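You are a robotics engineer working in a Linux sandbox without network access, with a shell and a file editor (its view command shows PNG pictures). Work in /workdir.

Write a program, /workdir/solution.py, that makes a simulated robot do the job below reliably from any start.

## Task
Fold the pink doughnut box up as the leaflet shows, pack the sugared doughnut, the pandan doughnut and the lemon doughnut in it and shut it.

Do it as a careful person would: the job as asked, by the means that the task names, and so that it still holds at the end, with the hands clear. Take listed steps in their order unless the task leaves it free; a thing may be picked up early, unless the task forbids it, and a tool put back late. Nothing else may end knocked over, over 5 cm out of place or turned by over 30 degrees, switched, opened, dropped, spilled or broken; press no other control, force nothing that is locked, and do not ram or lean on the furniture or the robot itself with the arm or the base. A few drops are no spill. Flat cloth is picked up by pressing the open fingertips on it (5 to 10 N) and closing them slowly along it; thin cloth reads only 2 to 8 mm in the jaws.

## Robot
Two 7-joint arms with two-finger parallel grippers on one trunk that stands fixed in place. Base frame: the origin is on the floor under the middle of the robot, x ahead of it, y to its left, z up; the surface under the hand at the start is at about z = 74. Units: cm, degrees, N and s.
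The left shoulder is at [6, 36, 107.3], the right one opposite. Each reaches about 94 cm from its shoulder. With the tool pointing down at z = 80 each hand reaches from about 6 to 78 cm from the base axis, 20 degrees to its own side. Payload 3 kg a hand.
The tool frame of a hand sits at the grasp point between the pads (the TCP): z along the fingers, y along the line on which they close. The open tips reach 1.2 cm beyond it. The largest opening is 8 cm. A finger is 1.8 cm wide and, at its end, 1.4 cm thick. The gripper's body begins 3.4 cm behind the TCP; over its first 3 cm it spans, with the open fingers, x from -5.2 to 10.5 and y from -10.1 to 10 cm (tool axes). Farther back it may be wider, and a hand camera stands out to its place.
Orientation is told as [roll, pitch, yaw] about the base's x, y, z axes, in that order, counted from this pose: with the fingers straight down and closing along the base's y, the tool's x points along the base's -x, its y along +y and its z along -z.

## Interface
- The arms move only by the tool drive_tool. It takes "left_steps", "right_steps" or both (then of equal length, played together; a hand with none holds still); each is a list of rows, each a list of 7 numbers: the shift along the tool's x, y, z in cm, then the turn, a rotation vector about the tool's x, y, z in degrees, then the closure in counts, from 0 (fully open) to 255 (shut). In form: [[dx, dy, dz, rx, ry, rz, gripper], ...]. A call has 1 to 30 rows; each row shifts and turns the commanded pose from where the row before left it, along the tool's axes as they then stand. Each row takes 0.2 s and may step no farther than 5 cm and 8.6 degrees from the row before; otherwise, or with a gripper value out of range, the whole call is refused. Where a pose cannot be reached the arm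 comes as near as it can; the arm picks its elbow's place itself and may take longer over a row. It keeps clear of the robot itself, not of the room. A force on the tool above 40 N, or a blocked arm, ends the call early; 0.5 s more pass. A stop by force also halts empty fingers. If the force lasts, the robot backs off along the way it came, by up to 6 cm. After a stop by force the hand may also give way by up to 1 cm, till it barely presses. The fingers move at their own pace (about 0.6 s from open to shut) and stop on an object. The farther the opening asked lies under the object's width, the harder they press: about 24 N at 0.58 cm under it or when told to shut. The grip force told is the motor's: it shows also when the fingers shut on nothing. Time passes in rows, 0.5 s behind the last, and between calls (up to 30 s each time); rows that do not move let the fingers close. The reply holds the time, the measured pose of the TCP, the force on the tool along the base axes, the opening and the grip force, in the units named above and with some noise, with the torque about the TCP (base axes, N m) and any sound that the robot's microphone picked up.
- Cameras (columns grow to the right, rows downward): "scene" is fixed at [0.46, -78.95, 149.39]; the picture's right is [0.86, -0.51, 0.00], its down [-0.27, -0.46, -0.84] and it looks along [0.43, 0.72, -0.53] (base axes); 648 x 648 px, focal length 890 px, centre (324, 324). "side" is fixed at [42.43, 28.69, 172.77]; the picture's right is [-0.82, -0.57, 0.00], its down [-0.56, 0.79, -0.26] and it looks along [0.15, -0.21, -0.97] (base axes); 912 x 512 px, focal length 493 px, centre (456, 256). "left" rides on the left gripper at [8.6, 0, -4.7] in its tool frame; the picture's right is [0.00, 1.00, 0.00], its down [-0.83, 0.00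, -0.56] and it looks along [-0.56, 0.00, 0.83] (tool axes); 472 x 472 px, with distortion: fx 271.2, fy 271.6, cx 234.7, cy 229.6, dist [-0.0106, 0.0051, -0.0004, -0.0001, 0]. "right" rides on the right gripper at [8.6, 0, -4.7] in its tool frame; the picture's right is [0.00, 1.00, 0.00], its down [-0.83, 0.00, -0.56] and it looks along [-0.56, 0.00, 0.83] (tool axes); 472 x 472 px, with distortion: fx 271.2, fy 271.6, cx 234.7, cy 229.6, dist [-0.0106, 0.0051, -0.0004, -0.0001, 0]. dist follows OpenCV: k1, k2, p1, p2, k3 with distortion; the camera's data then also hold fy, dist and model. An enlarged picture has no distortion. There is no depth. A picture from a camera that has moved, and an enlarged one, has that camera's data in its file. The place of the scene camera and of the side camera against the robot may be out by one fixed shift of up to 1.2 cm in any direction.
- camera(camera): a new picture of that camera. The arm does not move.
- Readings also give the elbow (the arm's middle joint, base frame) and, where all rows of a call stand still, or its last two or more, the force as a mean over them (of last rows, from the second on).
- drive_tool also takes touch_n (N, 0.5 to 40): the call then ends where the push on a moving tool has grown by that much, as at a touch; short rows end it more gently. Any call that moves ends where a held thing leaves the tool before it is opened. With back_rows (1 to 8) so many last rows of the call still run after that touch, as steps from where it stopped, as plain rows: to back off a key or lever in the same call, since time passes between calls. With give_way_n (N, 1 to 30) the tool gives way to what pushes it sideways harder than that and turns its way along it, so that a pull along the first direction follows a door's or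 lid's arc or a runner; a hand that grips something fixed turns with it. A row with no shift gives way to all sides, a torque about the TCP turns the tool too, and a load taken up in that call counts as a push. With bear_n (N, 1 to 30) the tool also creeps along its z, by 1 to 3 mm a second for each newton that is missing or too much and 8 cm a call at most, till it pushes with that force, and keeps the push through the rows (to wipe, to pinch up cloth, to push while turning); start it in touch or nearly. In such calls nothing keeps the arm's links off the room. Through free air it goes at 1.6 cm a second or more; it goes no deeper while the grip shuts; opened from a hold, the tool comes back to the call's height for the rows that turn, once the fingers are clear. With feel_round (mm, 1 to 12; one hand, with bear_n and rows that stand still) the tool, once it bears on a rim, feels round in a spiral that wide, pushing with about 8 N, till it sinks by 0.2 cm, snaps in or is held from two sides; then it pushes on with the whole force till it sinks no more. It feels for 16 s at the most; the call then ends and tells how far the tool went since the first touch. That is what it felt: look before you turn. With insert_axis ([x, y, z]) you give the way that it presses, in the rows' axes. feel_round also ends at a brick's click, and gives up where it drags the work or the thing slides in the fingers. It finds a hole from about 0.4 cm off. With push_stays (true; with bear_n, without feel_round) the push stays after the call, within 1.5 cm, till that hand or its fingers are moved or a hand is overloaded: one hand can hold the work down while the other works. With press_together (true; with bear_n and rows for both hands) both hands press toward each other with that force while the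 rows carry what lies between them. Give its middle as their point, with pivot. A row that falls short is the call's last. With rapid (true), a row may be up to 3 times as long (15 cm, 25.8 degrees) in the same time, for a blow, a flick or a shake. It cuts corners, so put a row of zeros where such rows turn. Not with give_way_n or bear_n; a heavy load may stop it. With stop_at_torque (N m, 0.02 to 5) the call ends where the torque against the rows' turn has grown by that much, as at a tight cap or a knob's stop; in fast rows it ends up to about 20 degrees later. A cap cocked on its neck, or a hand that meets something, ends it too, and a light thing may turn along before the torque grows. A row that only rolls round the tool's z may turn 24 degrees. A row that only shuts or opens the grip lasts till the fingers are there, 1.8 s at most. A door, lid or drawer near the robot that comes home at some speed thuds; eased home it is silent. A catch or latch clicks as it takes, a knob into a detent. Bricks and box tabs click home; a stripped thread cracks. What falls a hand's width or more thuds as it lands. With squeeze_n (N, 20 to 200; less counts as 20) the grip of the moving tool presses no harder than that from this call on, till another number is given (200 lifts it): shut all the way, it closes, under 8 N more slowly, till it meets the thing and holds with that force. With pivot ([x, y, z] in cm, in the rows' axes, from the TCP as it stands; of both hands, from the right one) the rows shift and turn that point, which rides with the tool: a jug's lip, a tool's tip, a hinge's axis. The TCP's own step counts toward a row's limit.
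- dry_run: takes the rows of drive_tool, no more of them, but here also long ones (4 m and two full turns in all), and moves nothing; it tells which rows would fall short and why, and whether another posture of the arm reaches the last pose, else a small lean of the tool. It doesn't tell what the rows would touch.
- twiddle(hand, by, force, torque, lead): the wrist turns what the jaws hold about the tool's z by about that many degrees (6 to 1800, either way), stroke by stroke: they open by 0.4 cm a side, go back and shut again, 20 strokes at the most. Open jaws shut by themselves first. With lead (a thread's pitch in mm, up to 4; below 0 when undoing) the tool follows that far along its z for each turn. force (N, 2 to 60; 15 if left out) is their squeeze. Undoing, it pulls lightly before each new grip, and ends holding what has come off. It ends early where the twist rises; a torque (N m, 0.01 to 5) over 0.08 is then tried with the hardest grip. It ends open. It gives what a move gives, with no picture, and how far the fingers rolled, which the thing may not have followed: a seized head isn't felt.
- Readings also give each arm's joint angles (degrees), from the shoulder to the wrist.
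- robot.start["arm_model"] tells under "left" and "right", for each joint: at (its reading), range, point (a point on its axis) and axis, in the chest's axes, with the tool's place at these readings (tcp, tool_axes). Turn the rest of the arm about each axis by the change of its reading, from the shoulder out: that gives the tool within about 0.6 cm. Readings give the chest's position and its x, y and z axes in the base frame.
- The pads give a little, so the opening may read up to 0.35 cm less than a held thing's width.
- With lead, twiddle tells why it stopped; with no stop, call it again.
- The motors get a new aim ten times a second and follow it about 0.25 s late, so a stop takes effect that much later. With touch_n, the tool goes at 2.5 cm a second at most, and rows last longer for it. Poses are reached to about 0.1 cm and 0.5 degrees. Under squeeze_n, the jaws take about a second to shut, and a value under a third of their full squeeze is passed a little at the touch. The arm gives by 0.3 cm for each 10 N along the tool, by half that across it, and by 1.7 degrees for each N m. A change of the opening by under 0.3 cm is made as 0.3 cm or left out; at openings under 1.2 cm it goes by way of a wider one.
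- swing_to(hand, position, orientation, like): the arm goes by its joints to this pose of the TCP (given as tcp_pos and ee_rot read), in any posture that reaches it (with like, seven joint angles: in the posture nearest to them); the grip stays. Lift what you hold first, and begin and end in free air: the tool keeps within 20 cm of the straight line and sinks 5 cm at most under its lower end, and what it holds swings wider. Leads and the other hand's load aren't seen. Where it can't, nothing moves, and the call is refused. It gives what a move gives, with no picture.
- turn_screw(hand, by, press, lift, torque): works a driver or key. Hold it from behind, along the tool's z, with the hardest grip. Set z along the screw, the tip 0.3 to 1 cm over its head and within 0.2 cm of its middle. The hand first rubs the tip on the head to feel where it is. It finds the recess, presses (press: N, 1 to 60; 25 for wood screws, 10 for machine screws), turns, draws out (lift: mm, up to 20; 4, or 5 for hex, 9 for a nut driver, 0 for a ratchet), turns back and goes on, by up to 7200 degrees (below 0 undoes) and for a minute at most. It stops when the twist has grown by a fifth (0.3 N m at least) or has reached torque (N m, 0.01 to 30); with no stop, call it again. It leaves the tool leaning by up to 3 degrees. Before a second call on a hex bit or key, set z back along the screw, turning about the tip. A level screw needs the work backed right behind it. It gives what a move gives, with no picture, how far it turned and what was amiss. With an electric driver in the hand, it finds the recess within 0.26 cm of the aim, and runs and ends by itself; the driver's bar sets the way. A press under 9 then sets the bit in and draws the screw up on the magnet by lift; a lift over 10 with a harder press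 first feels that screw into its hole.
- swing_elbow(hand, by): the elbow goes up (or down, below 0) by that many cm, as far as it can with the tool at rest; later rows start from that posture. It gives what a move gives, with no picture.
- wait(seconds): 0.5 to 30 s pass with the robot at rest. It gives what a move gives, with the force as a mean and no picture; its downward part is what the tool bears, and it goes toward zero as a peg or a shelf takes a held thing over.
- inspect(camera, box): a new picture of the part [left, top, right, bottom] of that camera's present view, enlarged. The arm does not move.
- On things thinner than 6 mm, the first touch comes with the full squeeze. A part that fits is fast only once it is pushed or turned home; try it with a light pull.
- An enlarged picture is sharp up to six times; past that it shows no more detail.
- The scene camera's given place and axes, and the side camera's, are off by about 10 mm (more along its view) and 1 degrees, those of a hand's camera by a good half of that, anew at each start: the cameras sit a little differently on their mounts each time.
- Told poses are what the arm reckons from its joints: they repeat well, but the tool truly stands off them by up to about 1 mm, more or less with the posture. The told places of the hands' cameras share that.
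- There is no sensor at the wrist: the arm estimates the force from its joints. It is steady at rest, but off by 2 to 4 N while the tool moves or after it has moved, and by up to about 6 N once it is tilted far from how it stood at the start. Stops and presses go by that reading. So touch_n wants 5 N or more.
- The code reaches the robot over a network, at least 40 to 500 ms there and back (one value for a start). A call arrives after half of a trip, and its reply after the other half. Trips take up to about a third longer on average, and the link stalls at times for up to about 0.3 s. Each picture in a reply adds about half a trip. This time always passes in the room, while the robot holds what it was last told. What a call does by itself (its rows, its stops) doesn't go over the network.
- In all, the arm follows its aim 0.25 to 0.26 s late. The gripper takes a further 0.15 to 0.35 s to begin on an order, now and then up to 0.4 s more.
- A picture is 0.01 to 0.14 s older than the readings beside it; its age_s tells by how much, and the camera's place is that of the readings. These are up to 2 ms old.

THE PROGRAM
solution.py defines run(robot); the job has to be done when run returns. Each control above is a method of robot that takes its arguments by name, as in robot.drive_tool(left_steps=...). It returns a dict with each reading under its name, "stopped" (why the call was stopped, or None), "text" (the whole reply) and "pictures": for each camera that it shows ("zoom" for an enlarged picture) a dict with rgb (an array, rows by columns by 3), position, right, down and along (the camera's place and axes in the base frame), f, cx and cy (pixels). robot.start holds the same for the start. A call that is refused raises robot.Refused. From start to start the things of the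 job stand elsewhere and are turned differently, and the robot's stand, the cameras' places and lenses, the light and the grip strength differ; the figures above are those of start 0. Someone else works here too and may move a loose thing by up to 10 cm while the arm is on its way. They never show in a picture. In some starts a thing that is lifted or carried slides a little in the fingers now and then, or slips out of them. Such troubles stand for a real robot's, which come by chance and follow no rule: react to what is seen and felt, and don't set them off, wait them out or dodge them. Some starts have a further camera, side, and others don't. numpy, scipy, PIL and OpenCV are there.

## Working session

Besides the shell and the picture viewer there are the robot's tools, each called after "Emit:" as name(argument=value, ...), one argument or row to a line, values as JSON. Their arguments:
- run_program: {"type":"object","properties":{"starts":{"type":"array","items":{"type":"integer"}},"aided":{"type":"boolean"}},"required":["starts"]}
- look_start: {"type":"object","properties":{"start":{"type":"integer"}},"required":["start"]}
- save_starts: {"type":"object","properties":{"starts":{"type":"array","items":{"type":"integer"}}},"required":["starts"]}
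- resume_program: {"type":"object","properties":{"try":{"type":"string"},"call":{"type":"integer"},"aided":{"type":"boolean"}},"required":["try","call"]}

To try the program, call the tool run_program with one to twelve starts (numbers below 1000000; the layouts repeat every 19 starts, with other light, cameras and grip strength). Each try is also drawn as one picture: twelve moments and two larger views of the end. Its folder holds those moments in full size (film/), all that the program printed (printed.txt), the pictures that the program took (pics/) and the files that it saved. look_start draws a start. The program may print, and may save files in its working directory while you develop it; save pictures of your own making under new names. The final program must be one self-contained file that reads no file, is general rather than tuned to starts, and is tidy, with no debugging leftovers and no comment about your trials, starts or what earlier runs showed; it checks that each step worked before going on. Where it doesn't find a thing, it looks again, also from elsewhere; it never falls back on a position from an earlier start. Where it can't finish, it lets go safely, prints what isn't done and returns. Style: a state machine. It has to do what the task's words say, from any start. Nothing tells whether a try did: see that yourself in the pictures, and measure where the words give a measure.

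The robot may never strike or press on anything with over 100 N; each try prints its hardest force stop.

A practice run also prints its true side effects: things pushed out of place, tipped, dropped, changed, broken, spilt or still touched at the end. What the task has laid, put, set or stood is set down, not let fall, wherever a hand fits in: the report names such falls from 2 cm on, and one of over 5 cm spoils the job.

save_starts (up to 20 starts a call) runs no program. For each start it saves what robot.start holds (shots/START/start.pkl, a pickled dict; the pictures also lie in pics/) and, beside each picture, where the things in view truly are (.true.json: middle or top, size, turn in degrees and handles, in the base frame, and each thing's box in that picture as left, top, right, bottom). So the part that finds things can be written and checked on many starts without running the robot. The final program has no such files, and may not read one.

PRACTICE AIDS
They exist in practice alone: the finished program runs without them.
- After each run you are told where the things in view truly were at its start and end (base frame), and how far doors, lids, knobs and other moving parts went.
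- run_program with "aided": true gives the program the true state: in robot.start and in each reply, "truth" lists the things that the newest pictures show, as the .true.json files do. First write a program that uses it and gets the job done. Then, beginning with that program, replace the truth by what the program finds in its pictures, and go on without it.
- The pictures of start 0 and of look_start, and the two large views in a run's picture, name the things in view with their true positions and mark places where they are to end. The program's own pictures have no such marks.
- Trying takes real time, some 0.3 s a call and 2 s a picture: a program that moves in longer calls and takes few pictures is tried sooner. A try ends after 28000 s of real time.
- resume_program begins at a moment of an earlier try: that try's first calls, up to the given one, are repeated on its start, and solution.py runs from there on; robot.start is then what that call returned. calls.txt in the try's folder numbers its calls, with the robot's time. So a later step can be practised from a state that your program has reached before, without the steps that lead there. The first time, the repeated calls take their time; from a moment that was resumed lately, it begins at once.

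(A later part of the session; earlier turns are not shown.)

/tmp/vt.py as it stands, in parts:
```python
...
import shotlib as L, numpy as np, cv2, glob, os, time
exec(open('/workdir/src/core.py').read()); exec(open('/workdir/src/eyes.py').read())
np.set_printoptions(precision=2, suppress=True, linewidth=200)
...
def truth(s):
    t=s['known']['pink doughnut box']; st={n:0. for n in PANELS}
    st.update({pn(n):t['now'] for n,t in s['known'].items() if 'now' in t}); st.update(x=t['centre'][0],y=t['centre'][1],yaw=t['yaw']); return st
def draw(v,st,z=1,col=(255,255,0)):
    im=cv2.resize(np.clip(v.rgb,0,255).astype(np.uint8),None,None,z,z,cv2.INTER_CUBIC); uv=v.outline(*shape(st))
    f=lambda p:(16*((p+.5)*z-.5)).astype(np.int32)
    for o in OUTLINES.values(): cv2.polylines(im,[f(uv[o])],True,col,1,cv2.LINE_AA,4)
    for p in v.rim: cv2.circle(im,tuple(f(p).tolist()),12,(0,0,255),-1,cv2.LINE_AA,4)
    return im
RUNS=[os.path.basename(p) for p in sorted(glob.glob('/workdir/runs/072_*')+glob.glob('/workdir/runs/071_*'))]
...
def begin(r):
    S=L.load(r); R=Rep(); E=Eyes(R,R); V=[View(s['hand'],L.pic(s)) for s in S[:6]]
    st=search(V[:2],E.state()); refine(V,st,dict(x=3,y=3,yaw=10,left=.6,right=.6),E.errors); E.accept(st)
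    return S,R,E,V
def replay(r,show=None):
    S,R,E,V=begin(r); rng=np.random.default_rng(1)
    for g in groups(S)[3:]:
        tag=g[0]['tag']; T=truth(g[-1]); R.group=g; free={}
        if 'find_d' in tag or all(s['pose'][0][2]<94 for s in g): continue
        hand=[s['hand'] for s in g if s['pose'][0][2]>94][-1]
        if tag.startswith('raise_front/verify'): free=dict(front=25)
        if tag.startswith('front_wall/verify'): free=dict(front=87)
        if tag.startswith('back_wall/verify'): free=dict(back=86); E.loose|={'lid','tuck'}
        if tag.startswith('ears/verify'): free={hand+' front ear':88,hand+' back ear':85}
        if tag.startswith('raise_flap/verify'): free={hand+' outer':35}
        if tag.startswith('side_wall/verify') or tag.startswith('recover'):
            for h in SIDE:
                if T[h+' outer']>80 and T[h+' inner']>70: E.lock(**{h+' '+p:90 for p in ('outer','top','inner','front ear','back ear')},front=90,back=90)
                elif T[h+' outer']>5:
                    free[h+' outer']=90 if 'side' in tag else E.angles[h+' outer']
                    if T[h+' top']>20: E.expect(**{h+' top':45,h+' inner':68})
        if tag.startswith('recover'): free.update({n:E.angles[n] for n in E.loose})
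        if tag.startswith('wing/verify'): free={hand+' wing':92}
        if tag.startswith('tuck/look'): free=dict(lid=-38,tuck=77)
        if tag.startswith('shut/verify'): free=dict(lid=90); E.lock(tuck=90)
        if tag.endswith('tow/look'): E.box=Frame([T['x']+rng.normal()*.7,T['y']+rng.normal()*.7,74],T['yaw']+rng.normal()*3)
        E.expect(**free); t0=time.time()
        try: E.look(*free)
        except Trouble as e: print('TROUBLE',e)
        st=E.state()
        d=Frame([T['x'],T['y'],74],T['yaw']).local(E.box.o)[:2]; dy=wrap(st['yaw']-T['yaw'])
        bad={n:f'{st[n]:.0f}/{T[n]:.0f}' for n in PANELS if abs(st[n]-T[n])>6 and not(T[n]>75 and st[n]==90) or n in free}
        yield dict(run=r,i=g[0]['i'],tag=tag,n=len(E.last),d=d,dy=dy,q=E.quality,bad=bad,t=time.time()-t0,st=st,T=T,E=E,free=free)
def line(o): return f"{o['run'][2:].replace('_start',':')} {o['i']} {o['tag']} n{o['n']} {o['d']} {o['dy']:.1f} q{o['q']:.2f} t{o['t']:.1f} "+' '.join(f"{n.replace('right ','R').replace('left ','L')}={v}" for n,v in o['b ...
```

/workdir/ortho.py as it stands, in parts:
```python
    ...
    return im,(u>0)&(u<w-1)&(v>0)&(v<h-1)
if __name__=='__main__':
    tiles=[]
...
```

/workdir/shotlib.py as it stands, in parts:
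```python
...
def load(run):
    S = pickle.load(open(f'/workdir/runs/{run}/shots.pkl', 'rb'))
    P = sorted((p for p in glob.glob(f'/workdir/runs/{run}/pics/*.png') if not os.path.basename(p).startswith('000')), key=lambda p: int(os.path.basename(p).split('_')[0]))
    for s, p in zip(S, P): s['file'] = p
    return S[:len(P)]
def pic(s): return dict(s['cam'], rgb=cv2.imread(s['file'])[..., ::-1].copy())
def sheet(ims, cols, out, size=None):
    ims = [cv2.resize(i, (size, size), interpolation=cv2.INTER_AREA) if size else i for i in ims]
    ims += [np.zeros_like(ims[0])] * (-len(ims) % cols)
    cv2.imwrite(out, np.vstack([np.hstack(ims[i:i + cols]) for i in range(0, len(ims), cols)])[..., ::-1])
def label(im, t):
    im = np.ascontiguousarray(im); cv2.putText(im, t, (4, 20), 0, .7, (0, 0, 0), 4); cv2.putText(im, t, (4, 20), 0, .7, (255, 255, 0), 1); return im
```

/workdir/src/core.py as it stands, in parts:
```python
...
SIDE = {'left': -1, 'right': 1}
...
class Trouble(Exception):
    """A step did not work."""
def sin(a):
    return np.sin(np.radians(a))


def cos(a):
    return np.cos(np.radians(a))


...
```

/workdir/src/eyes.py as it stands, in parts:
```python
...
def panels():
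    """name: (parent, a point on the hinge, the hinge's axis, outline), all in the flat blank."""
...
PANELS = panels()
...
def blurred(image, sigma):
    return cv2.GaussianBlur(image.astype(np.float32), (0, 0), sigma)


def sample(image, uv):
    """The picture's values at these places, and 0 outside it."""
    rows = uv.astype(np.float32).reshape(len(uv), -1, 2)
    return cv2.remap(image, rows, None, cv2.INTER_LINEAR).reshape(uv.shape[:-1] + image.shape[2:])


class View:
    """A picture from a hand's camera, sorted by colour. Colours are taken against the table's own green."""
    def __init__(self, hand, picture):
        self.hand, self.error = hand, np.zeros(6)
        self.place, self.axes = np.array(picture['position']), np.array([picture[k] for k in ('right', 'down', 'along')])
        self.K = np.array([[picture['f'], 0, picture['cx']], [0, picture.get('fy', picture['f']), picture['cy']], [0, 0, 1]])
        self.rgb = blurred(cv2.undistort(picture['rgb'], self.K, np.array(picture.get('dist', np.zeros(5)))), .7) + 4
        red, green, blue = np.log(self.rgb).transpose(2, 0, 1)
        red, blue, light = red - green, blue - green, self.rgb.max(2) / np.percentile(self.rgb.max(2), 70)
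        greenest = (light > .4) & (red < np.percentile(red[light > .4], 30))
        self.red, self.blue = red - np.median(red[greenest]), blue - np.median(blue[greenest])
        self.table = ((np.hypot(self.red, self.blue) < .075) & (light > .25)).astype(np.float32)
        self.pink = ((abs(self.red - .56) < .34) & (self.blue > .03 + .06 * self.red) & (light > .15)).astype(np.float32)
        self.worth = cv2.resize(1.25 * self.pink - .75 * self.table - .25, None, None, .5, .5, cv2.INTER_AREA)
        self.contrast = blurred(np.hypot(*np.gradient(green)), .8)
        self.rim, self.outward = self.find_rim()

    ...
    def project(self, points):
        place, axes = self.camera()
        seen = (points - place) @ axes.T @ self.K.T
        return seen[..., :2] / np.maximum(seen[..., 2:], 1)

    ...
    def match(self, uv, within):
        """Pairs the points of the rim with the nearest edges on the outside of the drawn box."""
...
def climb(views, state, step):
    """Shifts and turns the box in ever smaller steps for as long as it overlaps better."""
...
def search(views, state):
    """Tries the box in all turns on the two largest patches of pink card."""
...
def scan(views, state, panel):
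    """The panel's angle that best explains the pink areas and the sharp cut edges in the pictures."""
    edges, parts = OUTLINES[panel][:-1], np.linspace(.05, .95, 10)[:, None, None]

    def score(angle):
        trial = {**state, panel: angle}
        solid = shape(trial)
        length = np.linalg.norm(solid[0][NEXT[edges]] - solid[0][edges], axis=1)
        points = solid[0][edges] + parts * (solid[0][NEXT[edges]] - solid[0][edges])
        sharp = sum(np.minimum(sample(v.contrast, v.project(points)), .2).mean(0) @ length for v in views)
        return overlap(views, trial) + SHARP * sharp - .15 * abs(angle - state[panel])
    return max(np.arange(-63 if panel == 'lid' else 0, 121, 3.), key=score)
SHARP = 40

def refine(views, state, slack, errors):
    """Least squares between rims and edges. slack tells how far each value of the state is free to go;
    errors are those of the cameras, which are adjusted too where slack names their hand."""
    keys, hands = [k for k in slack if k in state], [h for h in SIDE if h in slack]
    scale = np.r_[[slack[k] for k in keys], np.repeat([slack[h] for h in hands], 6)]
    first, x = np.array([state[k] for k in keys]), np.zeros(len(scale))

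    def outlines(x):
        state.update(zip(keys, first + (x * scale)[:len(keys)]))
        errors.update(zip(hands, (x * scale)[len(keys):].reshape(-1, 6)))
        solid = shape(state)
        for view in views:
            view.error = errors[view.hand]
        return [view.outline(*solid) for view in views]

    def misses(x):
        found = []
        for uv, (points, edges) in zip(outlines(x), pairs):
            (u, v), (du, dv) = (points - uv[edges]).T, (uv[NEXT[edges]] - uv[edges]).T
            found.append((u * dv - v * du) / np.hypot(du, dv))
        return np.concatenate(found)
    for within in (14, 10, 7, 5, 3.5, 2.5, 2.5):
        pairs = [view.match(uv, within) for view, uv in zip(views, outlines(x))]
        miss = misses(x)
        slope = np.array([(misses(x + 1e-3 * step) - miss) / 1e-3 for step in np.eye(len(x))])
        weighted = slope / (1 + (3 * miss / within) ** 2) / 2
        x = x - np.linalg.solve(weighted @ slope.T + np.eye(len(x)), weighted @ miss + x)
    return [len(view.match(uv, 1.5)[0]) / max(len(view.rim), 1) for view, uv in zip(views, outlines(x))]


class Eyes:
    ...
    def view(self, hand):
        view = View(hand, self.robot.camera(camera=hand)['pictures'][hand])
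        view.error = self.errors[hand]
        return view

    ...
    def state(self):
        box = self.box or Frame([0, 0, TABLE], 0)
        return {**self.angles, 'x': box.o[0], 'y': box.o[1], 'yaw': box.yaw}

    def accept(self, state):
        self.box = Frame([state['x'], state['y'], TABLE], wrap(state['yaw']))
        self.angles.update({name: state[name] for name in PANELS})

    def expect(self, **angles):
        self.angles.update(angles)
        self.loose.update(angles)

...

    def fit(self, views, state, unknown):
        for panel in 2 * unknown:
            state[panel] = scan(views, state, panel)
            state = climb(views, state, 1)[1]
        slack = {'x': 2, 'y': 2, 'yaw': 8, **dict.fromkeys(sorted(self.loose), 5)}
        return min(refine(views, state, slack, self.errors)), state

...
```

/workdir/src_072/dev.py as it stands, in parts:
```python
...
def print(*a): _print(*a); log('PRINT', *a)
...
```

```bash
cd /workdir; cat > /tmp/c4.py <<'E'
exec(open('/tmp/vt.py').read())
from multiprocessing import Pool
def one(r):
    out=[]
    for o in replay(r):
        o['line']=line(o); o.pop('E'); out.append(o)
    return out
if __name__=='__main__':
    cv2.setNumThreads(1)
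    A=sum(Pool(2).map(one,sys.argv[1:] or RUNS),[])
    import pickle; pickle.dump(A,open('/tmp/A.pkl','wb'))
    d=np.array([o['d'] for o in A]); print(len(A),d.mean(0),d.std(0),np.percentile([o['q'] for o in A],[1,5,20,50]))
    last=None
    for o in A:
        if np.abs(o['d']).max()>.33 or abs(o['dy'])>1.5 or o['q']<.62 or any(abs(o['st'][n]-o['T'][n])>7 for n in o['free']): print(o['line'][:170])
E
time OMP_NUM_THREADS=1 python3 /tmp/c4.py
```

```text
654 [-0.06  0.05] [0.75 1.51] [0.13 0.54 0.84 0.92]
1:10 27 ears/hold/look n1 [ 0.18 -0.38] 0.6 q0.84 t0.2 lid=10/3 Lback ear=0/-10 Rback ear=0/-10
1:10 34 side_wall/verify/look n1 [ 0.1  -0.35] -0.5 q0.96 t0.3 Lback ear=78/89 Louter=51/51 Ltop=45/30
1:10 35 recover/look n2 [ 0.2  -0.08] -0.3 q0.92 t2.0 front=85/86 back=78/77 lid=-0/3 tuck=3/1 Lfront ear=39/92 Lback ear=55/77 Louter=50/51 Ltop=21/30 Linner=69/69 Rfron
1:10 40 recover/look n2 [ 0.2  -0.09] -0.2 q0.86 t2.4 front=85/86 back=80/79 lid=1/3 tuck=3/0 Lfront ear=39/94 Lback ear=54/78 Louter=49/51 Ltop=121/46 Linner=82/52 Rfron
1:12 27 ears/hold/look n1 [ 0.12 -0.35] 0.9 q0.81 t0.1 lid=10/2 Lback ear=0/-10 Rback ear=0/-11
1:12 28 ears/verify/look n1 [ 0.12 -0.2 ] 0.8 q0.94 t0.3 Lback ear=0/-10 Rfront ear=87/94 Rback ear=78/83
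1:12 34 side_wall/verify/look n2 [-2.67  3.45] 12.8 q0.02 t0.4 front=93/83 back=74/81 Louter=102/52 Ltop=45/38 Rfront ear=87/94 Rback ear=75/82
1:12 36 recover/look n2 [-1.6   2.13] -13.9 q0.21 t1.9 front=91/83 back=3/81 lid=-25/1 tuck=117/0 Lfront ear=114/88 Lback ear=2/81 Louter=57/52 Ltop=20/38 Linner=48/71 Rf
1:12 38 recover/look n2 [0.42 6.33] -0.9 q0.34 t1.7 front=96/83 back=-6/81 lid=-25/1 tuck=2/0 Lfront ear=111/88 Lback ear=-0/81 Louter=51/52 Ltop=45/38 Linner=9/71 Rfront
1:13 37 ears/verify/look n1 [-0.02 -0.07] 0.1 q0.95 t0.5 Lfront ear=81/90 Lback ear=81/81
1:13 39 side_wall/verify/look n2 [-3.76  2.85] -3.6 q0.12 t0.6 front=92/86 back=67/83 tuck=17/1 Lfront ear=81/88 Louter=120/52 Ltop=45/38
1:13 41 recover/look n2 [-3.15  6.27] -2.0 q0.15 t1.9 front=75/86 back=86/83 lid=15/4 tuck=21/1 Lfront ear=120/88 Lback ear=105/81 Louter=59/52 Ltop=42/38 Linner=16/71 Rf
1:13 43 side_wall/hold/approach n1 [-1.73  6.87] -8.3 q0.14 t0.2 front=68/86 back=89/83 lid=17/4 tuck=21/1 Lfront ear=120/88 Lback ear=105/81 Linner=15/71 Rfront ear=13/9
1:13 45 recover/look n2 [-3.07  8.96] 2.6 q0.15 t2.6 front=53/87 back=97/86 lid=47/4 tuck=13/1 Lfront ear=61/88 Lback ear=87/83 Louter=71/51 Ltop=49/38 Linner=14/71 Rfron
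1:13 47 side_wall/hold/approach n1 [-3.3  9.2] -2.1 q0.30 t0.2 front=46/87 back=95/86 lid=51/4 tuck=13/1 Lfront ear=56/88 Louter=71/51 Ltop=49/38 Linner=14/71 Rfront ear=
1:14 27 ears/hold/look n1 [-0.03 -0.35] 0.9 q0.87 t0.1 lid=7/0 Lback ear=0/-9 Rback ear=0/-9
1:14 35 recover/look n2 [-0.14 -0.07] -0.1 q0.86 t1.2 front=84/86 back=78/76 lid=-3/-0 tuck=2/1 Lfront ear=54/89 Lback ear=74/77 Louter=50/51 Ltop=30/30 Linner=74/69 Rfro
1:14 40 recover/look n2 [-0.14 -0.13] 0.3 q0.87 t1.6 front=84/86 back=78/77 lid=-3/-0 tuck=3/1 Lfront ear=10/88 Lback ear=69/77 Louter=50/51 Ltop=39/58 Linner=39/18 Rfron
1:16 34 recover/look n2 [-0.6   3.59] -9.1 q0.15 t1.5 front=86/84 back=25/80 lid=-66/14 tuck=113/0 Lfront ear=117/89 Lback ear=0/79 Louter=58/52 Ltop=42/34 Linner=27/71 R
1:16 36 side_wall/hold/approach n1 [-0.55  3.61] -10.1 q0.24 t0.1 back=30/80 lid=-69/14 tuck=116/0 Lfront ear=117/89 Lback ear=-3/79 Louter=59/52 Ltop=42/34 Linner=27/71 
1:16 38 recover/look n2 [-0.43  4.95] -0.2 q0.30 t1.5 front=82/86 back=25/83 lid=-56/14 tuck=135/0 Lfront ear=120/89 Lback ear=18/81 Louter=53/49 Ltop=35/34 Linner=12/71 
1:16 40 side_wall/hold/approach n1 [-0.08  5.34] -0.3 q0.51 t0.2 back=24/83 lid=-54/14 tuck=137/0 Lfront ear=120/89 Lback ear=14/81 Louter=57/49 Linner=12/71 Rfront ear=2
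1:17 34 side_wall/verify/look n2 [-3.77  3.16] -5.2 q0.09 t0.4 front=89/83 back=65/82 tuck=21/0 Louter=120/52
1:17 36 recover/look n2 [-3.22  6.41] -3.0 q0.13 t1.8 front=72/83 back=86/82 lid=17/5 tuck=21/0 Lfront ear=96/87 Lback ear=81/81 Louter=60/52 Ltop=39/39 Linner=18/71 Rfro
1:17 38 side_wall/hold/approach n1 [-1.81  6.92] -9.1 q0.21 t0.2 front=68/83 back=88/82 lid=18/5 tuck=21/0 Lfront ear=96/87 Louter=59/52 Linner=17/71 Rfront ear=10/92 Rba
1:17 40 recover/look n2 [-3.17  9.82] 0.2 q0.16 t1.4 front=42/86 back=96/83 lid=56/5 tuck=31/0 Lfront ear=57/88 Lback ear=81/81 Louter=62/50 Ltop=1/39 Linner=114/71 Rfron
1:17 42 side_wall/hold/approach n1 [-2.85  9.89] -0.2 q0.38 t0.1 front=45/86 back=98/83 lid=53/5 tuck=33/0 Lfront ear=54/88 Louter=59/50 Ltop=-1/39 Linner=113/71 Rfront e
1:2 28 ears/hold/approach n1 [ 0.12 -0.36] 0.6 q0.90 t0.1 Lback ear=0/-11 Rback ear=0/-11
1:2 37 side_wall/verify/look n2 [ 0.1  -0.37] 1.2 q0.77 t0.2 
1:2 39 raise_flap/hold/approach n1 [ 0.07 -0.35] 1.1 q0.92 t0.1 
1:2 48 wing/verify/look n1 [ 0.13 -0.15] -0.1 q0.97 t0.2 Rwing=17/91
1:2 52 wing/verify/look n1 [ 0.18 -0.19] -0.4 q0.81 t0.2 Lwing=80/91 Rwing=17/91
1:2 81 shut/verify/look n2 [ 0.09 -0.16] 0.0 q0.97 t0.5 lid=83/91 Rwing=75/91
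1:22 39 side_wall/verify/look n1 [-0.   -0.28] -1.1 q0.98 t0.3 Lback ear=81/89 Louter=51/90 Ltop=43/31 Rback ear=74/82
1:22 40 recover/look n2 [ 0.12 -0.06] -0.7 q0.93 t2.1 front=85/86 back=79/77 lid=11/13 tuck=2/0 Lfront ear=54/91 Lback ear=52/77 Louter=50/51 Ltop=15/31 Linner=76/68 Rfro
1:22 45 recover/look n2 [ 0.09 -0.11] 0.1 q0.91 t1.8 front=85/86 back=80/78 lid=11/13 tuck=2/0 Lfront ear=5/92 Lback ear=66/77 Louter=50/51 Ltop=38/59 Linner=41/19 Rfront
1:27 18 recover/look n2 [-0.16 -0.07] -0.3 q0.36 t0.3 front=84/85 back=0/41 lid=0/52
1:27 20 back_wall/approach/look n1 [ -6.88 -11.93] -57.9 q0.03 t0.1 back=0/41 lid=0/52
1:27 21 back_wall/verify/look n2 [-9.52 -9.04] -59.2 q0.03 t0.4 front=84/46 back=16/44 lid=-0/88 tuck=4/-11
1:27 23 recover/look n2 [-9.86 -8.6 ] -63.4 q0.04 t0.9 front=120/46 back=17/44 lid=-7/88 tuck=1/-11
1:27 25 back_wall/approach/look n1 [ -3.91 -13.13] -38.6 q0.16 t0.2 front=120/46 back=21/44 lid=-5/88 tuck=1/-11
1:27 26 back_wall/verify/look n2 [ 0.04 -0.04] -179.9 q0.31 t0.5 front=120/41 back=118/44 lid=-6/88 tuck=-5/-12
1:7 27 square_blank/tow/hold n1 [0.35 0.02] 0.4 q0.87 t0.1 Lfront ear=0/-7 Lback ear=0/-10 Rfront ear=0/-7 Rback ear=0/-10
1:7 44 recover/look n2 [ 0.21 -0.04] 0.2 q0.89 t1.8 front=85/86 back=82/81 lid=12/15 tuck=2/0 Lfront ear=66/89 Lback ear=19/81 Louter=50/52 Ltop=12/33 Linner=79/73 Rfront
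1:7 48 side_wall/hold/look n1 [ 0.33 -0.3 ] -0.7 q0.95 t0.2 Lfront ear=66/89 Lback ear=20/81 Ltop=10/33
1:7 49 recover/look n2 [ 0.2  -0.07] 0.6 q0.94 t2.1 front=85/86 back=82/82 lid=12/15 tuck=2/0 Lfront ear=63/89 Lback ear=95/81 Louter=51/51 Ltop=15/34 Linner=84/73 Rfront
2:18 33 ears/verify/look n1 [-0.01 -0.06] 0.2 q0.94 t0.4 Lfront ear=0/-8 Lback ear=0/-11 Rfront ear=9/93 Rback ear=84/76
2:18 55 wing/verify/look n1 [ 0.   -0.18] -0.6 q0.98 t0.3 Rwing=9/92
2:18 59 wing/verify/look n1 [ 0.03 -0.3 ] -0.4 q0.94 t0.3 Lwing=4/93 Rwing=9/92
2:18 80 pack/put/look n1 [-0.08 -0.4 ] -2.1 q0.67 t0.1 lid=-48/-41 tuck=84/75 Lwing=5/93 Rwing=8/92
2:21 30 ears/hold/approach n1 [ 0.05 -0.36] 0.7 q0.89 t0.1 Lfront ear=0/-7 Lback ear=0/-9 Rfront ear=0/-7 Rback ear=0/-9
2:21 32 ears/hold/look n1 [ 0.1  -0.46] 0.6 q0.89 t0.1 front=84/90 Lfront ear=0/-7 Lback ear=0/-9 Rfront ear=0/-7 Rback ear=0/-9
2:21 39 side_wall/verify/look n2 [ 0.01 -0.36] 1.2 q0.84 t0.3 tuck=9/0
2:21 41 raise_flap/hold/approach n1 [ 0.07 -0.34] 0.9 q0.93 t0.1 tuck=8/0
2:21 45 side_wall/verify/look n2 [-0.14  4.68] -0.1 q0.05 t0.4 tuck=7/0 Rwing=0/38 Router=76/14 Rinner=68/8
2:21 47 recover/look n2 [-0.39  7.67] 0.5 q0.15 t1.8 lid=67/-0 tuck=65/0 Rfront ear=-17/90 Rback ear=84/81 Rwing=0/38 Router=75/14 Rtop=57/42 Rinner=0/8
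2:21 49 side_wall/hold/approach n1 [1.63 8.42] 37.7 q0.19 t0.2 lid=64/-0 tuck=65/0 Rfront ear=-17/90 Rback ear=74/81 Rwing=0/38 Router=72/14 Rtop=55/42 Rinner=-2/8
2:21 51 recover/look n2 [-0.31  7.29] -0.3 q0.17 t1.4 lid=70/-0 tuck=69/0 Rfront ear=-11/90 Rback ear=57/81 Rwing=0/38 Router=69/14 Rtop=12/42 Rinner=54/8
2:21 53 side_wall/hold/approach n1 [-0.1   8.52] 28.7 q0.22 t0.2 lid=74/-0 tuck=78/0 Rfront ear=-11/90 Rback ear=55/81 Rwing=0/38 Router=58/14 Rtop=15/42 Rinner=58/8
2:23 88 shut/verify/look n2 [ 0.1  -0.12] -0.8 q0.98 t0.4 lid=83/91
2:26 11 raise_front/at_front/approach n1 [ 0.34 -0.11] -0.5 q0.92 t0.1 
2:26 39 side_wall/verify/look n2 [ 0.23 -0.36] 0.6 q0.62 t0.2 tuck=12/1
2:26 44 raise_flap/verify/look n1 [ 0.56 -0.15] 1.0 q0.95 t0.3 tuck=13/1 Router=36/31
2:26 47 bring_near/tow/hold n1 [0.39 0.2 ] -2.4 q0.62 t0.1 tuck=21/1 Rwing=0/6
2:26 49 bring_near/tow/hold n1 [0.51 1.02] -6.4 q0.88 t0.1 tuck=24/1 Rwing=0/6
2:26 52 wing/hold/approach n1 [ 0.24 -0.08] -2.1 q0.81 t0.1 tuck=19/1 Rwing=0/6
2:26 54 wing/hold/look n1 [0.22 0.3 ] -3.6 q0.83 t0.1 tuck=19/1 Rwing=0/6
2:26 55 wing/verify/look n1 [ 0.21 -0.19] 0.1 q0.84 t0.3 Rwing=16/91
2:26 58 wing/hold/look n1 [ 0.13 -0.34] -0.5 q0.86 t0.1 Rwing=16/91
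2:26 88 shut/verify/look n2 [ 0.2  -0.13] 0.5 q0.89 t0.4 lid=81/91 Rwing=53/91
2:3 28 ears/verify/look n1 [ 0.09 -0.07] 0.3 q0.93 t0.4 Lfront ear=0/-8 Lback ear=0/-8 Rfront ear=99/92 Rback ear=84/83
2:3 39 raise_flap/verify/look n1 [0.36 0.07] -0.2 q0.96 t0.3 Rfront ear=97/91 Router=36/30 Rtop=0/7
2:3 42 wing/hold/approach n1 [0.06 0.55] -6.3 q0.56 t0.1 tuck=28/0 Rwing=0/102
2:3 44 wing/hold/look n1 [0.06 0.72] -7.1 q0.58 t0.1 tuck=29/0 Rwing=0/102
2:3 45 wing/verify/look n1 [0.15 1.44] -9.4 q0.43 t0.4 tuck=38/0 Rwing=96/102
2:3 46 wing/hold/approach n1 [0.01 0.3 ] 4.8 q0.48 t0.2 tuck=34/0
2:3 48 wing/hold/look n1 [0.03 0.81] 5.8 q0.59 t0.1 tuck=33/0
2:3 49 wing/verify/look n1 [-0.09  1.28] 8.0 q0.62 t0.3 tuck=33/0 Lwing=87/93
2:3 83 shut/verify/look n2 [ 0.11 -0.1 ] -0.2 q0.97 t0.4 lid=81/90
2:30 34 side_wall/verify/look n2 [-0.1  -0.49] 1.1 q0.61 t0.3 Ltop=90/69
2:30 36 recover/look n2 [-0.12 -0.32] 0.9 q0.60 t1.0 lid=4/4 tuck=2/1 Ltop=90/69 Rfront ear=92/92 Rback ear=87/82
2:30 38 side_wall/hold/approach n1 [-0.05 -0.57] 1.1 q0.91 t0.1 Ltop=90/69
2:30 43 recover/look n2 [-0.17 -0.46] 1.7 q0.61 t1.0 lid=3/4 tuck=2/0 Ltop=90/70 Rfront ear=92/91 Rback ear=87/81
2:30 45 side_wall/hold/approach n1 [-0.08 -0.54] 0.7 q0.84 t0.1 Ltop=90/70
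2:31 28 ears/verify/look n1 [-0.04 -0.12] -0.0 q0.91 t0.4 Lback ear=0/-10 Rfront ear=78/94 Rback ear=87/83
2:31 39 raise_flap/verify/look n1 [ 0.14 -0.34] 0.9 q0.96 t0.3 tuck=9/0 Ltop=90/70 Rfront ear=79/93 Router=35/30 Rtop=0/7
2:31 40 side_wall/verify/look n2 [-0.03 -0.9 ] 0.1 q0.80 t0.4 tuck=12/0 Louter=47/48 Ltop=46/52 Linner=68/61 Rtop=90/70
2:31 42 recover/look n2 [-0.02 -0.91] 0.1 q0.83 t1.1 lid=4/6 tuck=9/0 Louter=47/48 Ltop=35/52 Linner=82/61 Rtop=90/70
2:31 44 side_wall/hold/approach n1 [-0.05 -0.87] -0.2 q0.89 t0.2 tuck=9/0 Ltop=35/52 Linner=82/61 Rtop=90/70
2:31 47 recover/look n2 [ 0.09 -0.27] 0.3 q0.86 t1.3 lid=6/5 tuck=-0/0 Louter=45/48 Ltop=20/52 Linner=84/61 Rtop=90/70
2:35 33 ears/hold/approach n1 [ 0.03 -0.35] 0.5 q0.84 t0.1 Lback ear=0/-9 Rback ear=0/-9
2:35 35 ears/hold/look n1 [ 0.01 -0.36] 0.5 q0.86 t0.2 lid=20/14 Lback ear=0/-9 Rback ear=0/-9
2:35 42 side_wall/verify/look n2 [-0.01 -0.33] 0.4 q0.79 t0.2 tuck=8/0
2:35 48 recover/look n2 [0.25 3.08] -12.7 q0.15 t1.2 lid=11/-3 tuck=2/0 Rfront ear=93/90 Rback ear=90/86 Rwing=0/29 Router=35/68
2:35 50 side_wall/hold/approach n1 [-0.08  3.23] -12.8 q0.32 t0.2 lid=9/-3 tuck=10/0 Rwing=0/29 Router=34/68
2:35 52 side_wall/hold/look n1 [-0.85  3.39] -12.4 q0.35 t0.2 lid=10/-3 tuck=7/0 Rwing=0/29 Router=30/68
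2:35 53 side_wall/verify/look n2 [-0.08 -0.31] -0.7 q0.55 t0.2 tuck=10/0 Rwing=0/101
2:35 96 shut/verify/look n2 [-0.07 -0.2 ] -0.3 q0.97 t0.4 lid=83/91
2:46 32 ears/verify/look n1 [-0.1  -0.12] -0.5 q0.94 t0.3 Lfront ear=84/91 Lback ear=81/80
2:46 83 shut/verify/look n2 [-0.02 -0.  ] 0.1 q0.98 t0.4 lid=82/91
real	1m46.330s
user	3m10.615s
sys	0m1.714s
```

```bash
cd /workdir; python3 - <<'E'
import re
s=open('src/eyes.py').read()
s=s.replace("""        self.contrast = blurred(np.hypot(*np.gradient(green)), .8)
""","""        closed = cv2.morphologyEx(self.red, cv2.MORPH_CLOSE, np.ones((7, 7)))
        self.cut = blurred(np.clip(closed - self.red - .04, 0, .2) * cv2.morphologyEx(self.pink, cv2.MORPH_CLOSE, np.ones((7, 7))), 1)
""")
s=s.replace("np.minimum(sample(v.contrast, v.project(points)), .2).mean(0)","sample(v.cut, v.project(points)).mean(0)")
s=s.replace("def refine(views, state, slack, errors):","def refine(views, state, slack, errors, reach=12):")
s=s.replace("for within in (14, 10, 7, 5, 3.5, 2.5, 2.5):","for within in np.r_[np.geomspace(reach, 2.5, 6), 2.5]:")
s=s.replace("    return [len(view.match(uv, 1.5)[0]) / max(len(view.rim), 1) for view, uv in zip(views, outlines(x))]","    return sum(len(view.match(uv, 1.5)[0]) for view, uv in zip(views, outlines(x))) / sum(len(view.rim) for view in views)")
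s=s.replace("np.arange(-63 if panel == 'lid' else 0, 121, 3.)","np.arange({'lid': -63, 'front': 0, 'back': 0}.get(panel, -12), 112, 3.)")
i=s.index("    def fit(self")
s=s[:i]+'''    def fit(self, views, state, unknown, reach):
        for panel in 2 * unknown:
            state[panel] = scan(views, state, panel)
        slack = {'x': 2, 'y': 2, 'yaw': 8, **dict.fromkeys(sorted(self.loose), 4)}
        return refine(views, state, slack, self.errors, reach), state

    def guesses(self, views, unknown):
        """Fits that give up ever more of what was expected."""
        loose = [name for name in PANELS if name in self.loose]
        yield self.fit(views, self.state(), unknown, 6)
        yield self.fit(views, climb(views, self.state(), 2)[1], unknown, 10)
        yield self.fit(views, self.state(), loose, 6)
        found = search(views, self.state())
        yield self.fit(views, dict(found), unknown, 10)
        yield self.fit(views, found, loose, 10)

    def look(self, *unknown):
        """Finds the box again, and the angles of these panels."""
        views, best, found = self.views(), 0, None
        for self.level, (quality, state) in enumerate(self.guesses(views, unknown) if views else ()):
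            if quality > best + .03:
                best, found = quality, state
            if best > .8:
                break
        self.quality = best; self.last = views
        if best < .5:
            raise Trouble('the box is not to be seen as it should be')
        self.accept(found)
'''
open('src/eyes.py','w').write(s)
s=open('/tmp/vt.py').read()
s=s.replace("E.loose|={'lid','tuck'}","E.expect(lid=3,tuck=0,**{h+' '+p:a for h in SIDE for p,a in (('back ear',-10),('front ear',-3),('wing',0))})")
s=s.replace("if tag.startswith('recover'): free.update({n:E.angles[n] for n in E.loose})","if tag.startswith('side_wall/verify'): free.update({h+' wing':E.angles[h+' wing'] for h in SIDE})")
s=s.replace("t{o['t']:.1f} ","L{o['level']} ").replace("E=E,free=free","E=E,free=free,level=E.level")
s=s.replace("if abs(st[n]-T[n])>6 and not(T[n]>75 and st[n]==90) or n in free}","if abs(st[n]-T[n])>7 and not(T[n]>65 and st[n]==90)}")
open('/tmp/vt.py','w').write(s)
E
time OMP_NUM_THREADS=1 python3 /tmp/c4.py
```

```text
TROUBLE the box is not to be seen as it should be
TROUBLE the box is not to be seen as it should be
TROUBLE the box is not to be seen as it should be
TROUBLE the box is not to be seen as it should be
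TROUBLE the box is not to be seen as it should be
TROUBLE the box is not to be seen as it should be
TROUBLE the box is not to be seen as it should be
TROUBLE the box is not to be seen as it should be
TROUBLE the box is not to be seen as it should be
TROUBLE the box is not to be seen as it should be
TROUBLE the box is not to be seen as it should be
TROUBLE the box is not to be seen as it should be
TROUBLE the box is not to be seen as it should be
TROUBLE the box is not to be seen as it should be
TROUBLE the box is not to be seen as it should be
TROUBLE the box is not to be seen as it should be
TROUBLE the box is not to be seen as it should be
TROUBLE the box is not to be seen as it should be
TROUBLE the box is not to be seen as it should be
TROUBLE the box is not to be seen as it should be
TROUBLE the box is not to be seen as it should be
TROUBLE the box is not to be seen as it should be
TROUBLE the box is not to be seen as it should be
TROUBLE the box is not to be seen as it should be
654 [0.37 0.24] [1.96 2.02] [0.2  0.8  0.92 0.94]
1:12 34 side_wall/verify/look n2 [ 7.75 18.25] 22.0 q0.23 L4 Louter=90/52 Ltop=45/38
1:12 36 recover/look n2 [ 7.75 18.25] 22.0 q0.14 L4 Louter=90/52 Ltop=45/38
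1:12 38 recover/look n2 [ 7.75 18.25] 22.0 q0.27 L4 Louter=90/52 Ltop=45/38
1:13 39 side_wall/verify/look n2 [12.91 11.14] -3.2 q0.16 L4 Louter=90/52
1:13 41 recover/look n2 [12.91 11.14] -3.2 q0.19 L4 Louter=90/52
1:13 43 side_wall/hold/approach n1 [12.91 11.14] -3.2 q0.17 L4 Louter=90/52
1:13 45 recover/look n2 [12.87 10.53] -4.2 q0.24 L4 back=76/86 Louter=90/51
1:13 47 side_wall/hold/approach n1 [12.87 10.53] -4.2 q0.21 L4 back=76/86 Louter=90/51
1:14 31 ears/hold/look n1 [-0.16 -0.33] -0.6 q0.93 L0 
1:16 34 recover/look n2 [0.5  7.91] 4.6 q0.20 L4 Louter=36/52 Ltop=45/34
1:16 36 side_wall/hold/approach n1 [0.5  7.91] 4.6 q0.26 L4 Louter=36/52 Ltop=45/34
1:16 38 recover/look n2 [0.33 7.59] 4.6 q0.18 L4 back=76/83 Louter=36/49 Ltop=45/34
1:16 40 side_wall/hold/approach n1 [0.33 7.59] 4.6 q0.40 L4 back=76/83 Louter=36/49 Ltop=45/34
1:17 34 side_wall/verify/look n2 [12.58 10.81] -3.4 q0.24 L4 Louter=90/52
1:17 36 recover/look n2 [12.58 10.81] -3.4 q0.23 L4 Louter=90/52
1:17 38 side_wall/hold/approach n1 [12.58 10.81] -3.4 q0.26 L4 Louter=90/52
1:17 40 recover/look n2 [12.48 10.72] -3.4 q0.22 L4 Louter=90/50
1:17 42 side_wall/hold/approach n1 [12.48 10.72] -3.4 q0.32 L4 Louter=90/50
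1:2 37 side_wall/verify/look n2 [ 0.1 -0.4] 1.4 q0.84 L0 
1:2 39 raise_flap/hold/approach n1 [ 0.06 -0.4 ] 1.3 q0.93 L0 
1:22 39 side_wall/verify/look n1 [ 0.11 -0.31] -1.2 q0.97 L0 Lback ear=75/89 Louter=50/90 Ltop=44/31
1:27 18 recover/look n2 [-0.16  1.95] -4.5 q0.40 L4 back=0/41 lid=0/52
1:27 20 back_wall/approach/look n1 [-0.16  1.95] -4.5 q0.39 L4 back=0/41 lid=0/52
1:27 21 back_wall/verify/look n2 [0.   0.02] -179.8 q0.70 L4 lid=104/88 tuck=-0/-11 Lfront ear=7/-1 Lwing=-26/-1 Rwing=75/-1
1:27 23 recover/look n2 [-0.02  0.02] -179.9 q0.70 L4 lid=105/88 tuck=4/-11 Lwing=-33/-1 Rwing=75/-1
1:27 26 back_wall/verify/look n2 [ 0.05 -0.06] -179.9 q0.73 L4 tuck=13/-12 Lfront ear=7/-1 Rwing=30/-1
1:7 48 side_wall/hold/look n1 [ 0.17 -0.34] -0.7 q0.96 L0 Ltop=43/33
2:18 33 ears/verify/look n1 [-0.02 -0.02] 0.1 q0.97 L1 Rfront ear=8/93
2:18 44 raise_flap/verify/look n1 [ 0.31 -0.14] 0.3 q0.94 L0 Rfront ear=12/92 Router=37/30 Rtop=0/10
2:18 56 wing/hold/approach n1 [ 0.02 -0.34] -0.5 q0.99 L0 
2:21 27 square_blank/tow/hold n1 [-0.05 -0.5 ] 1.2 q0.97 L0 front=83/90
2:21 30 ears/hold/approach n1 [ 0.07 -0.33] 0.6 q0.96 L0 
2:21 32 ears/hold/look n1 [ 0.11 -0.36] 0.3 q0.95 L0 
2:21 39 side_wall/verify/look n2 [ 0.02 -0.38] 1.3 q0.89 L0 Rwing=12/2
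2:21 41 raise_flap/hold/approach n1 [ 0.11 -0.34] 1.0 q0.94 L0 Rwing=11/2
2:21 45 side_wall/verify/look n2 [12.52  7.37] 6.0 q0.20 L4 lid=9/-0 Rwing=11/38 Router=90/14 Rinner=68/8
2:21 47 recover/look n2 [12.52  7.37] 6.0 q0.31 L4 lid=9/-0 Rwing=11/38 Router=90/14 Rinner=68/8
2:21 49 side_wall/hold/approach n1 [12.52  7.37] 6.0 q0.12 L4 lid=9/-0 Rwing=11/38 Router=90/14 Rinner=68/8
2:21 51 recover/look n2 [12.51  6.86] 6.0 q0.30 L4 lid=9/-0 Rwing=11/38 Router=90/14 Rinner=68/8
2:21 53 side_wall/hold/approach n1 [12.51  6.86] 6.0 q0.23 L4 lid=9/-0 Rwing=11/38 Router=90/14 Rinner=68/8
2:23 39 side_wall/verify/look n2 [ 0.04 -0.19] 0.5 q0.86 L0 Rwing=15/2
2:23 88 shut/verify/look n2 [ 0.1  -0.12] -0.9 q0.99 L0 lid=83/91
2:26 11 raise_front/at_front/approach n1 [ 0.34 -0.11] -0.5 q0.92 L0 
2:26 39 side_wall/verify/look n2 [ 0.23 -0.3 ] 0.4 q0.80 L0 tuck=11/1 Lwing=15/-1 Rwing=10/2
2:26 44 raise_flap/verify/look n1 [ 0.55 -0.14] 1.0 q0.93 L0 tuck=10/1 Lwing=15/-1
2:26 54 wing/hold/look n1 [ 0.38 -0.16] 0.4 q1.00 L0 
2:26 55 wing/verify/look n1 [ 0.36 -0.13] -0.1 q0.98 L0 
2:26 58 wing/hold/look n1 [ 0.13 -0.34] -0.7 q0.98 L0 
2:3 34 side_wall/verify/look n2 [ 0.08 -0.18] 0.9 q0.87 L0 Rwing=12/2
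2:3 39 raise_flap/verify/look n1 [0.64 0.06] -0.2 q0.96 L0 Rwing=11/1 Router=37/30
2:30 34 side_wall/verify/look n2 [-0.1  -0.46] 1.5 q0.75 L4 
2:30 36 recover/look n2 [-0.1  -0.51] 1.6 q0.71 L4 
2:30 38 side_wall/hold/approach n1 [-0.05 -0.53] 1.6 q0.86 L0 
2:30 41 side_wall/verify/look n2 [-0.11 -0.45] 1.9 q0.80 L0 
2:30 43 recover/look n2 [-0.16 -0.46] 1.8 q0.74 L4 
2:30 45 side_wall/hold/approach n1 [-0.09 -0.5 ] 1.8 q0.87 L0 
2:31 40 side_wall/verify/look n2 [-0.03 -0.88] -0.2 q0.87 L3 tuck=11/0 Ltop=45/52 Rwing=-3/4
2:31 42 recover/look n2 [ 0.01 -0.9 ] -0.1 q0.86 L0 tuck=13/0 Linner=70/61
2:31 44 side_wall/hold/approach n1 [ 0.04 -0.86] -0.3 q0.90 L0 tuck=13/0 Linner=70/61
2:35 33 ears/hold/approach n1 [ 0.02 -0.33] 0.5 q0.96 L0 
2:35 35 ears/hold/look n1 [ 0.05 -0.35] 0.5 q0.97 L0 
2:35 42 side_wall/verify/look n2 [-0.01 -0.39] 0.6 q0.87 L0 Rwing=15/2
2:35 48 recover/look n2 [-0.04 -0.26] 0.0 q0.90 L2 Rback ear=102/86 Rwing=87/29 Router=35/68
2:46 39 raise_flap/verify/look n1 [0.41 0.  ] -0.7 q0.96 L0 
2:46 45 wing/verify/look n1 [-0.05 -0.18] 0.3 q0.96 L0 Rwing=83/101
real	1m28.896s
user	2m39.509s
sys	0m0.766s
```

```bash
cd /workdir; cat > /tmp/c5.py <<'E'
exec(open('/tmp/vt.py').read())
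ims=[]
for a in sys.argv[1:]:
    r,i=a.split(':')[:2]; r='07'+r[0]+'_start'+r[1:]; S=L.load(r); s=S[int(i)]
    v=View(s['hand'],L.pic(s)); ims.append(L.label(draw(v,truth(s)),a)); print(a,s['n'],s['known']['pink doughnut box'])
L.sheet(ims,4,'/tmp/a.png')
E
python3 /tmp/c5.py 112:33 112:34 112:35 113:39 113:40 116:34 221:45 221:46; ./w 071_start13 200 232 170 | cut -c1-200 | tail -22
```

```text
112:33 179 {'name': 'pink doughnut box', 'centre': [49.5, 23.2, 74.1], 'size': [21.6, 11.3, 0.3], 'yaw': -90.0, 'tilt': 0, 'foot_top_z': [74.0, 74.3], 'call': 179}
112:34 246 {'name': 'pink doughnut box', 'centre': [35.2, 37.2, 79.7], 'size': [21.6, 11.3, 0.3], 'yaw': -112.0, 'tilt': 81, 'foot_top_z': [74.1, 85.3], 'call': 246}
112:35 247 {'name': 'pink doughnut box', 'centre': [35.2, 37.2, 79.7], 'size': [21.6, 11.3, 0.3], 'yaw': -112.0, 'tilt': 81, 'foot_top_z': [74.1, 85.3], 'call': 247}
113:39 269 {'name': 'pink doughnut box', 'centre': [38.6, 32.6, 79.8], 'size': [21.6, 11.3, 0.3], 'yaw': -87.0, 'tilt': 83, 'foot_top_z': [74.1, 85.4], 'call': 269}
113:40 270 {'name': 'pink doughnut box', 'centre': [38.6, 32.6, 79.8], 'size': [21.6, 11.3, 0.3], 'yaw': -87.0, 'tilt': 83, 'foot_top_z': [74.1, 85.4], 'call': 270}
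116:34 203 {'name': 'pink doughnut box', 'centre': [42.2, 28.5, 79.7], 'size': [21.6, 11.3, 0.3], 'yaw': -95.0, 'tilt': 80, 'foot_top_z': [74.1, 85.3], 'call': 203}
221:45 349 {'name': 'pink doughnut box', 'centre': [46.0, 34.0, 79.8], 'size': [21.6, 11.3, 0.3], 'yaw': -101.0, 'tilt': 88, 'foot_top_z': [74.2, 85.4], 'call': 349}
221:46 350 {'name': 'pink doughnut box', 'centre': [46.0, 34.0, 79.8], 'size': [21.6, 11.3, 0.3], 'yaw': -101.0, 'tilt': 88, 'foot_top_z': [74.2, 85.4], 'call': 350}
211 work_wall t575 L(-9.6,-0.7,4.0)F(-3,-1,5)w2.7 LbackE=91 Linner=104 Ltop=52
212 work_wall t576  
213 work_wall t578 L(-10.0,-0.7,4.0)F(-2,-1,1)w1.7 back=79 Linner=116
214 work_wall t579  
215 work_wall t580 L(-10.4,-0.7,4.0)F(-1,-1,0)w0.9 Linner=123 Ltop=56
216 work_wall t581  
217 work_wall t582 L(-10.3,-0.6,4.1)F(-2,-0,1)w1.1 Ltop=53
218 work_wall t584  
219 work_wall t585 L(-10.3,-0.6,3.9)F(-4,-5,20)w1.1 back=81 Ltop=56
220 work_wall t586  Linner=121
221 work_wall t588 L(-10.3,-0.6,3.9)F(3,-2,3)w2.2 Linner=116 Ltop=54
222 work_wall t588  
223 work_wall t590 L(-9.9,-0.7,4.1)F(1,-1,0)w2.6 Linner=107
224 work_wall t591  
225 work_wall t592 L(-9.0,-0.6,4.1)F(-1,-2,1)w3.8 Linner=98 Ltop=47
226 work_wall t593  
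227 let_go t595 R(5.8,-5.6,4.8)F(-1,1,-0)w3.5 front=86
228 let_go t596 R(5.7,-5.6,10.6)F(-1,1,-0)w3.5 box(0.3,-0.0,0.1)y0 Louter=88
229 prop_back t599 R(12.6,9.2,14.2)F(-3,2,-1)w8.0 
230 prop_back t602 R(12.7,-0.0,14.1)F(-2,1,-0)w8.0 box(0.4,-0.7,0.1)y-3 back=89
231 prop_back t607  box(0.4,-0.7,0.1)y-3 
232 work_wall t607 L(-9.0,-0.7,4.1)F(0,-1,2)w3.8 box(0.4,-0.7,0.1)y-3 
```

View /tmp/a.png

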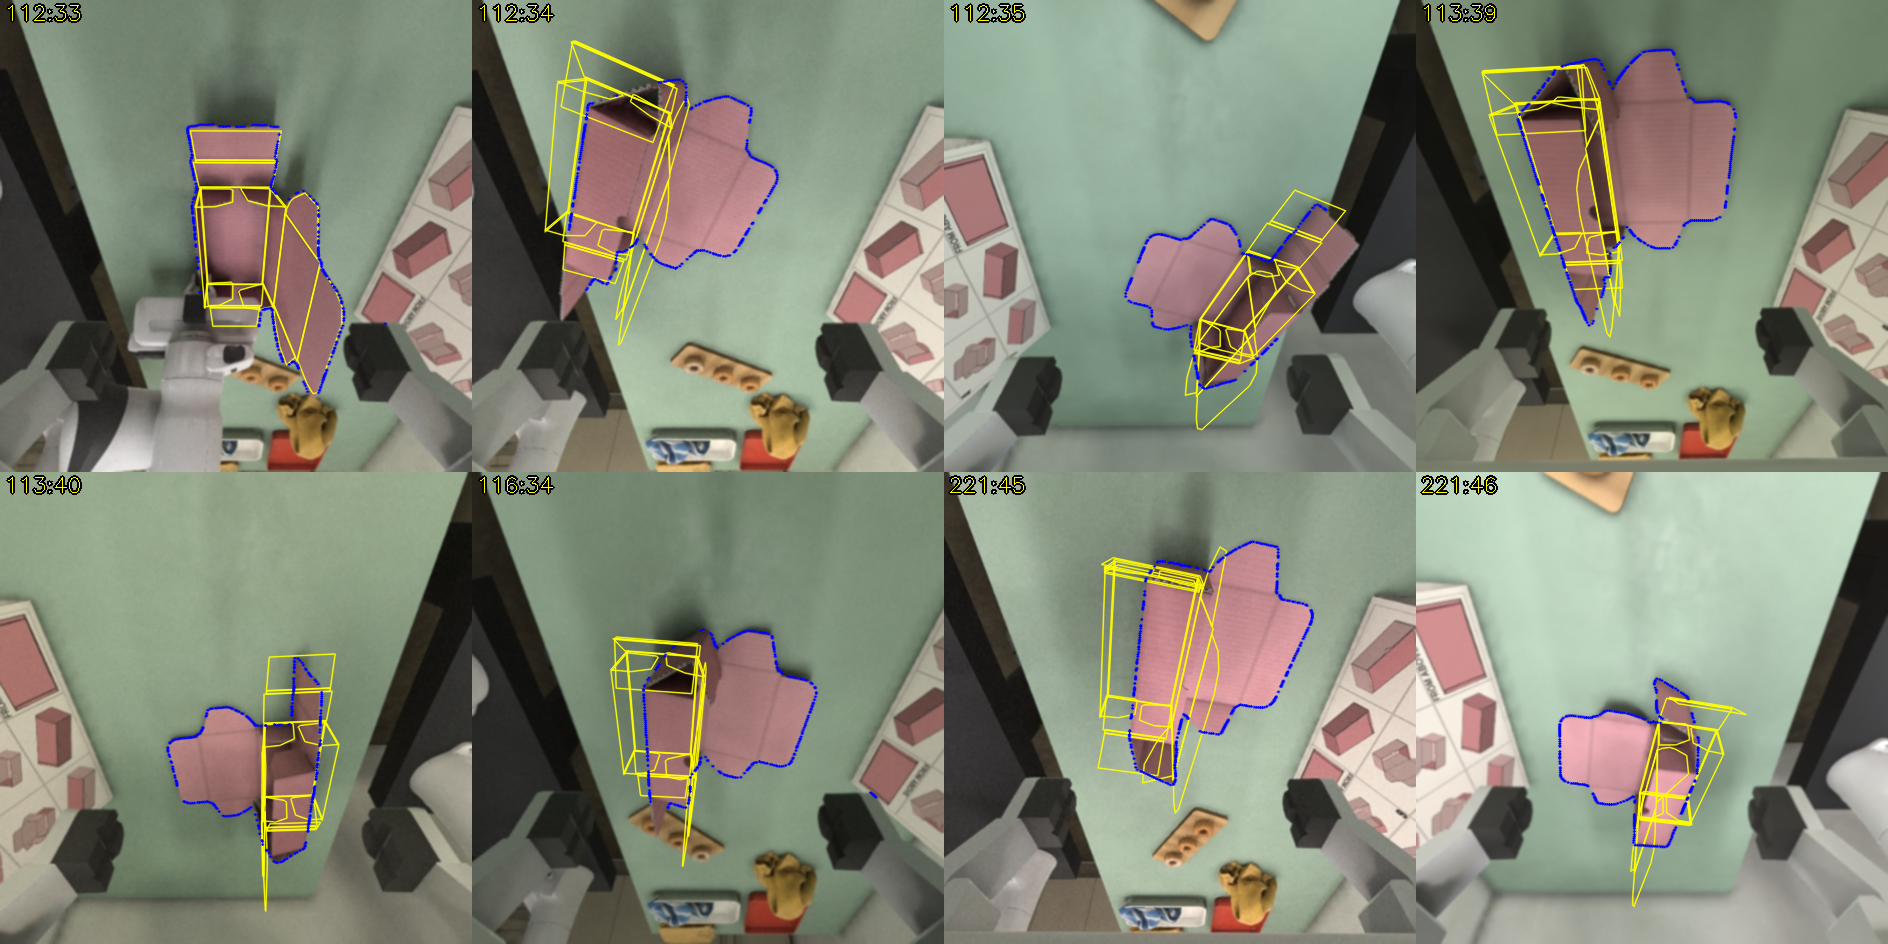

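```bash
cd /workdir; cat > /tmp/c6.py <<'E'
exec(open('/tmp/vt.py').read())
ims=[]
for r in ['072_start23','072_start26','072_start46','072_start35','072_start3','072_start18','071_start2']:
    S,R,E,V=begin(r); F=[s for s in S if 'find_d' in s['tag']]
    sel=[(S[1],'sugared'),(S[1],'lemon'),(F[0],'sugared'),(F[0],'lemon'),(F[1],'sugared'),(F[2],'sugared'),(F[3],'sugared'),(F[-3],'lemon'),(F[-2],'lemon'),(F[-1],'lemon')]
    for s,n in sel:
        v=View('right',L.pic(s)); v.error=E.errors['right']; c=np.array(s['known'][n+' doughnut']['centre'])
        g=np.arange(-4.7,4.7,.05); P=np.stack(np.broadcast_arrays(c[0]+g[:,None],c[1]+g[None],c[2]),-1)
        im=np.clip(sample(v.rgb,v.project(P)),0,255).astype(np.uint8)
        for a in range(0,360,30): cv2.circle(im,(int(94+52*cos(a)),int(94+52*sin(a))),1,(0,0,255),-1)
        ims.append(im)
L.sheet(ims,10,'/tmp/a.png')
E
python3 /tmp/c6.py
```

```text
(no output)
```

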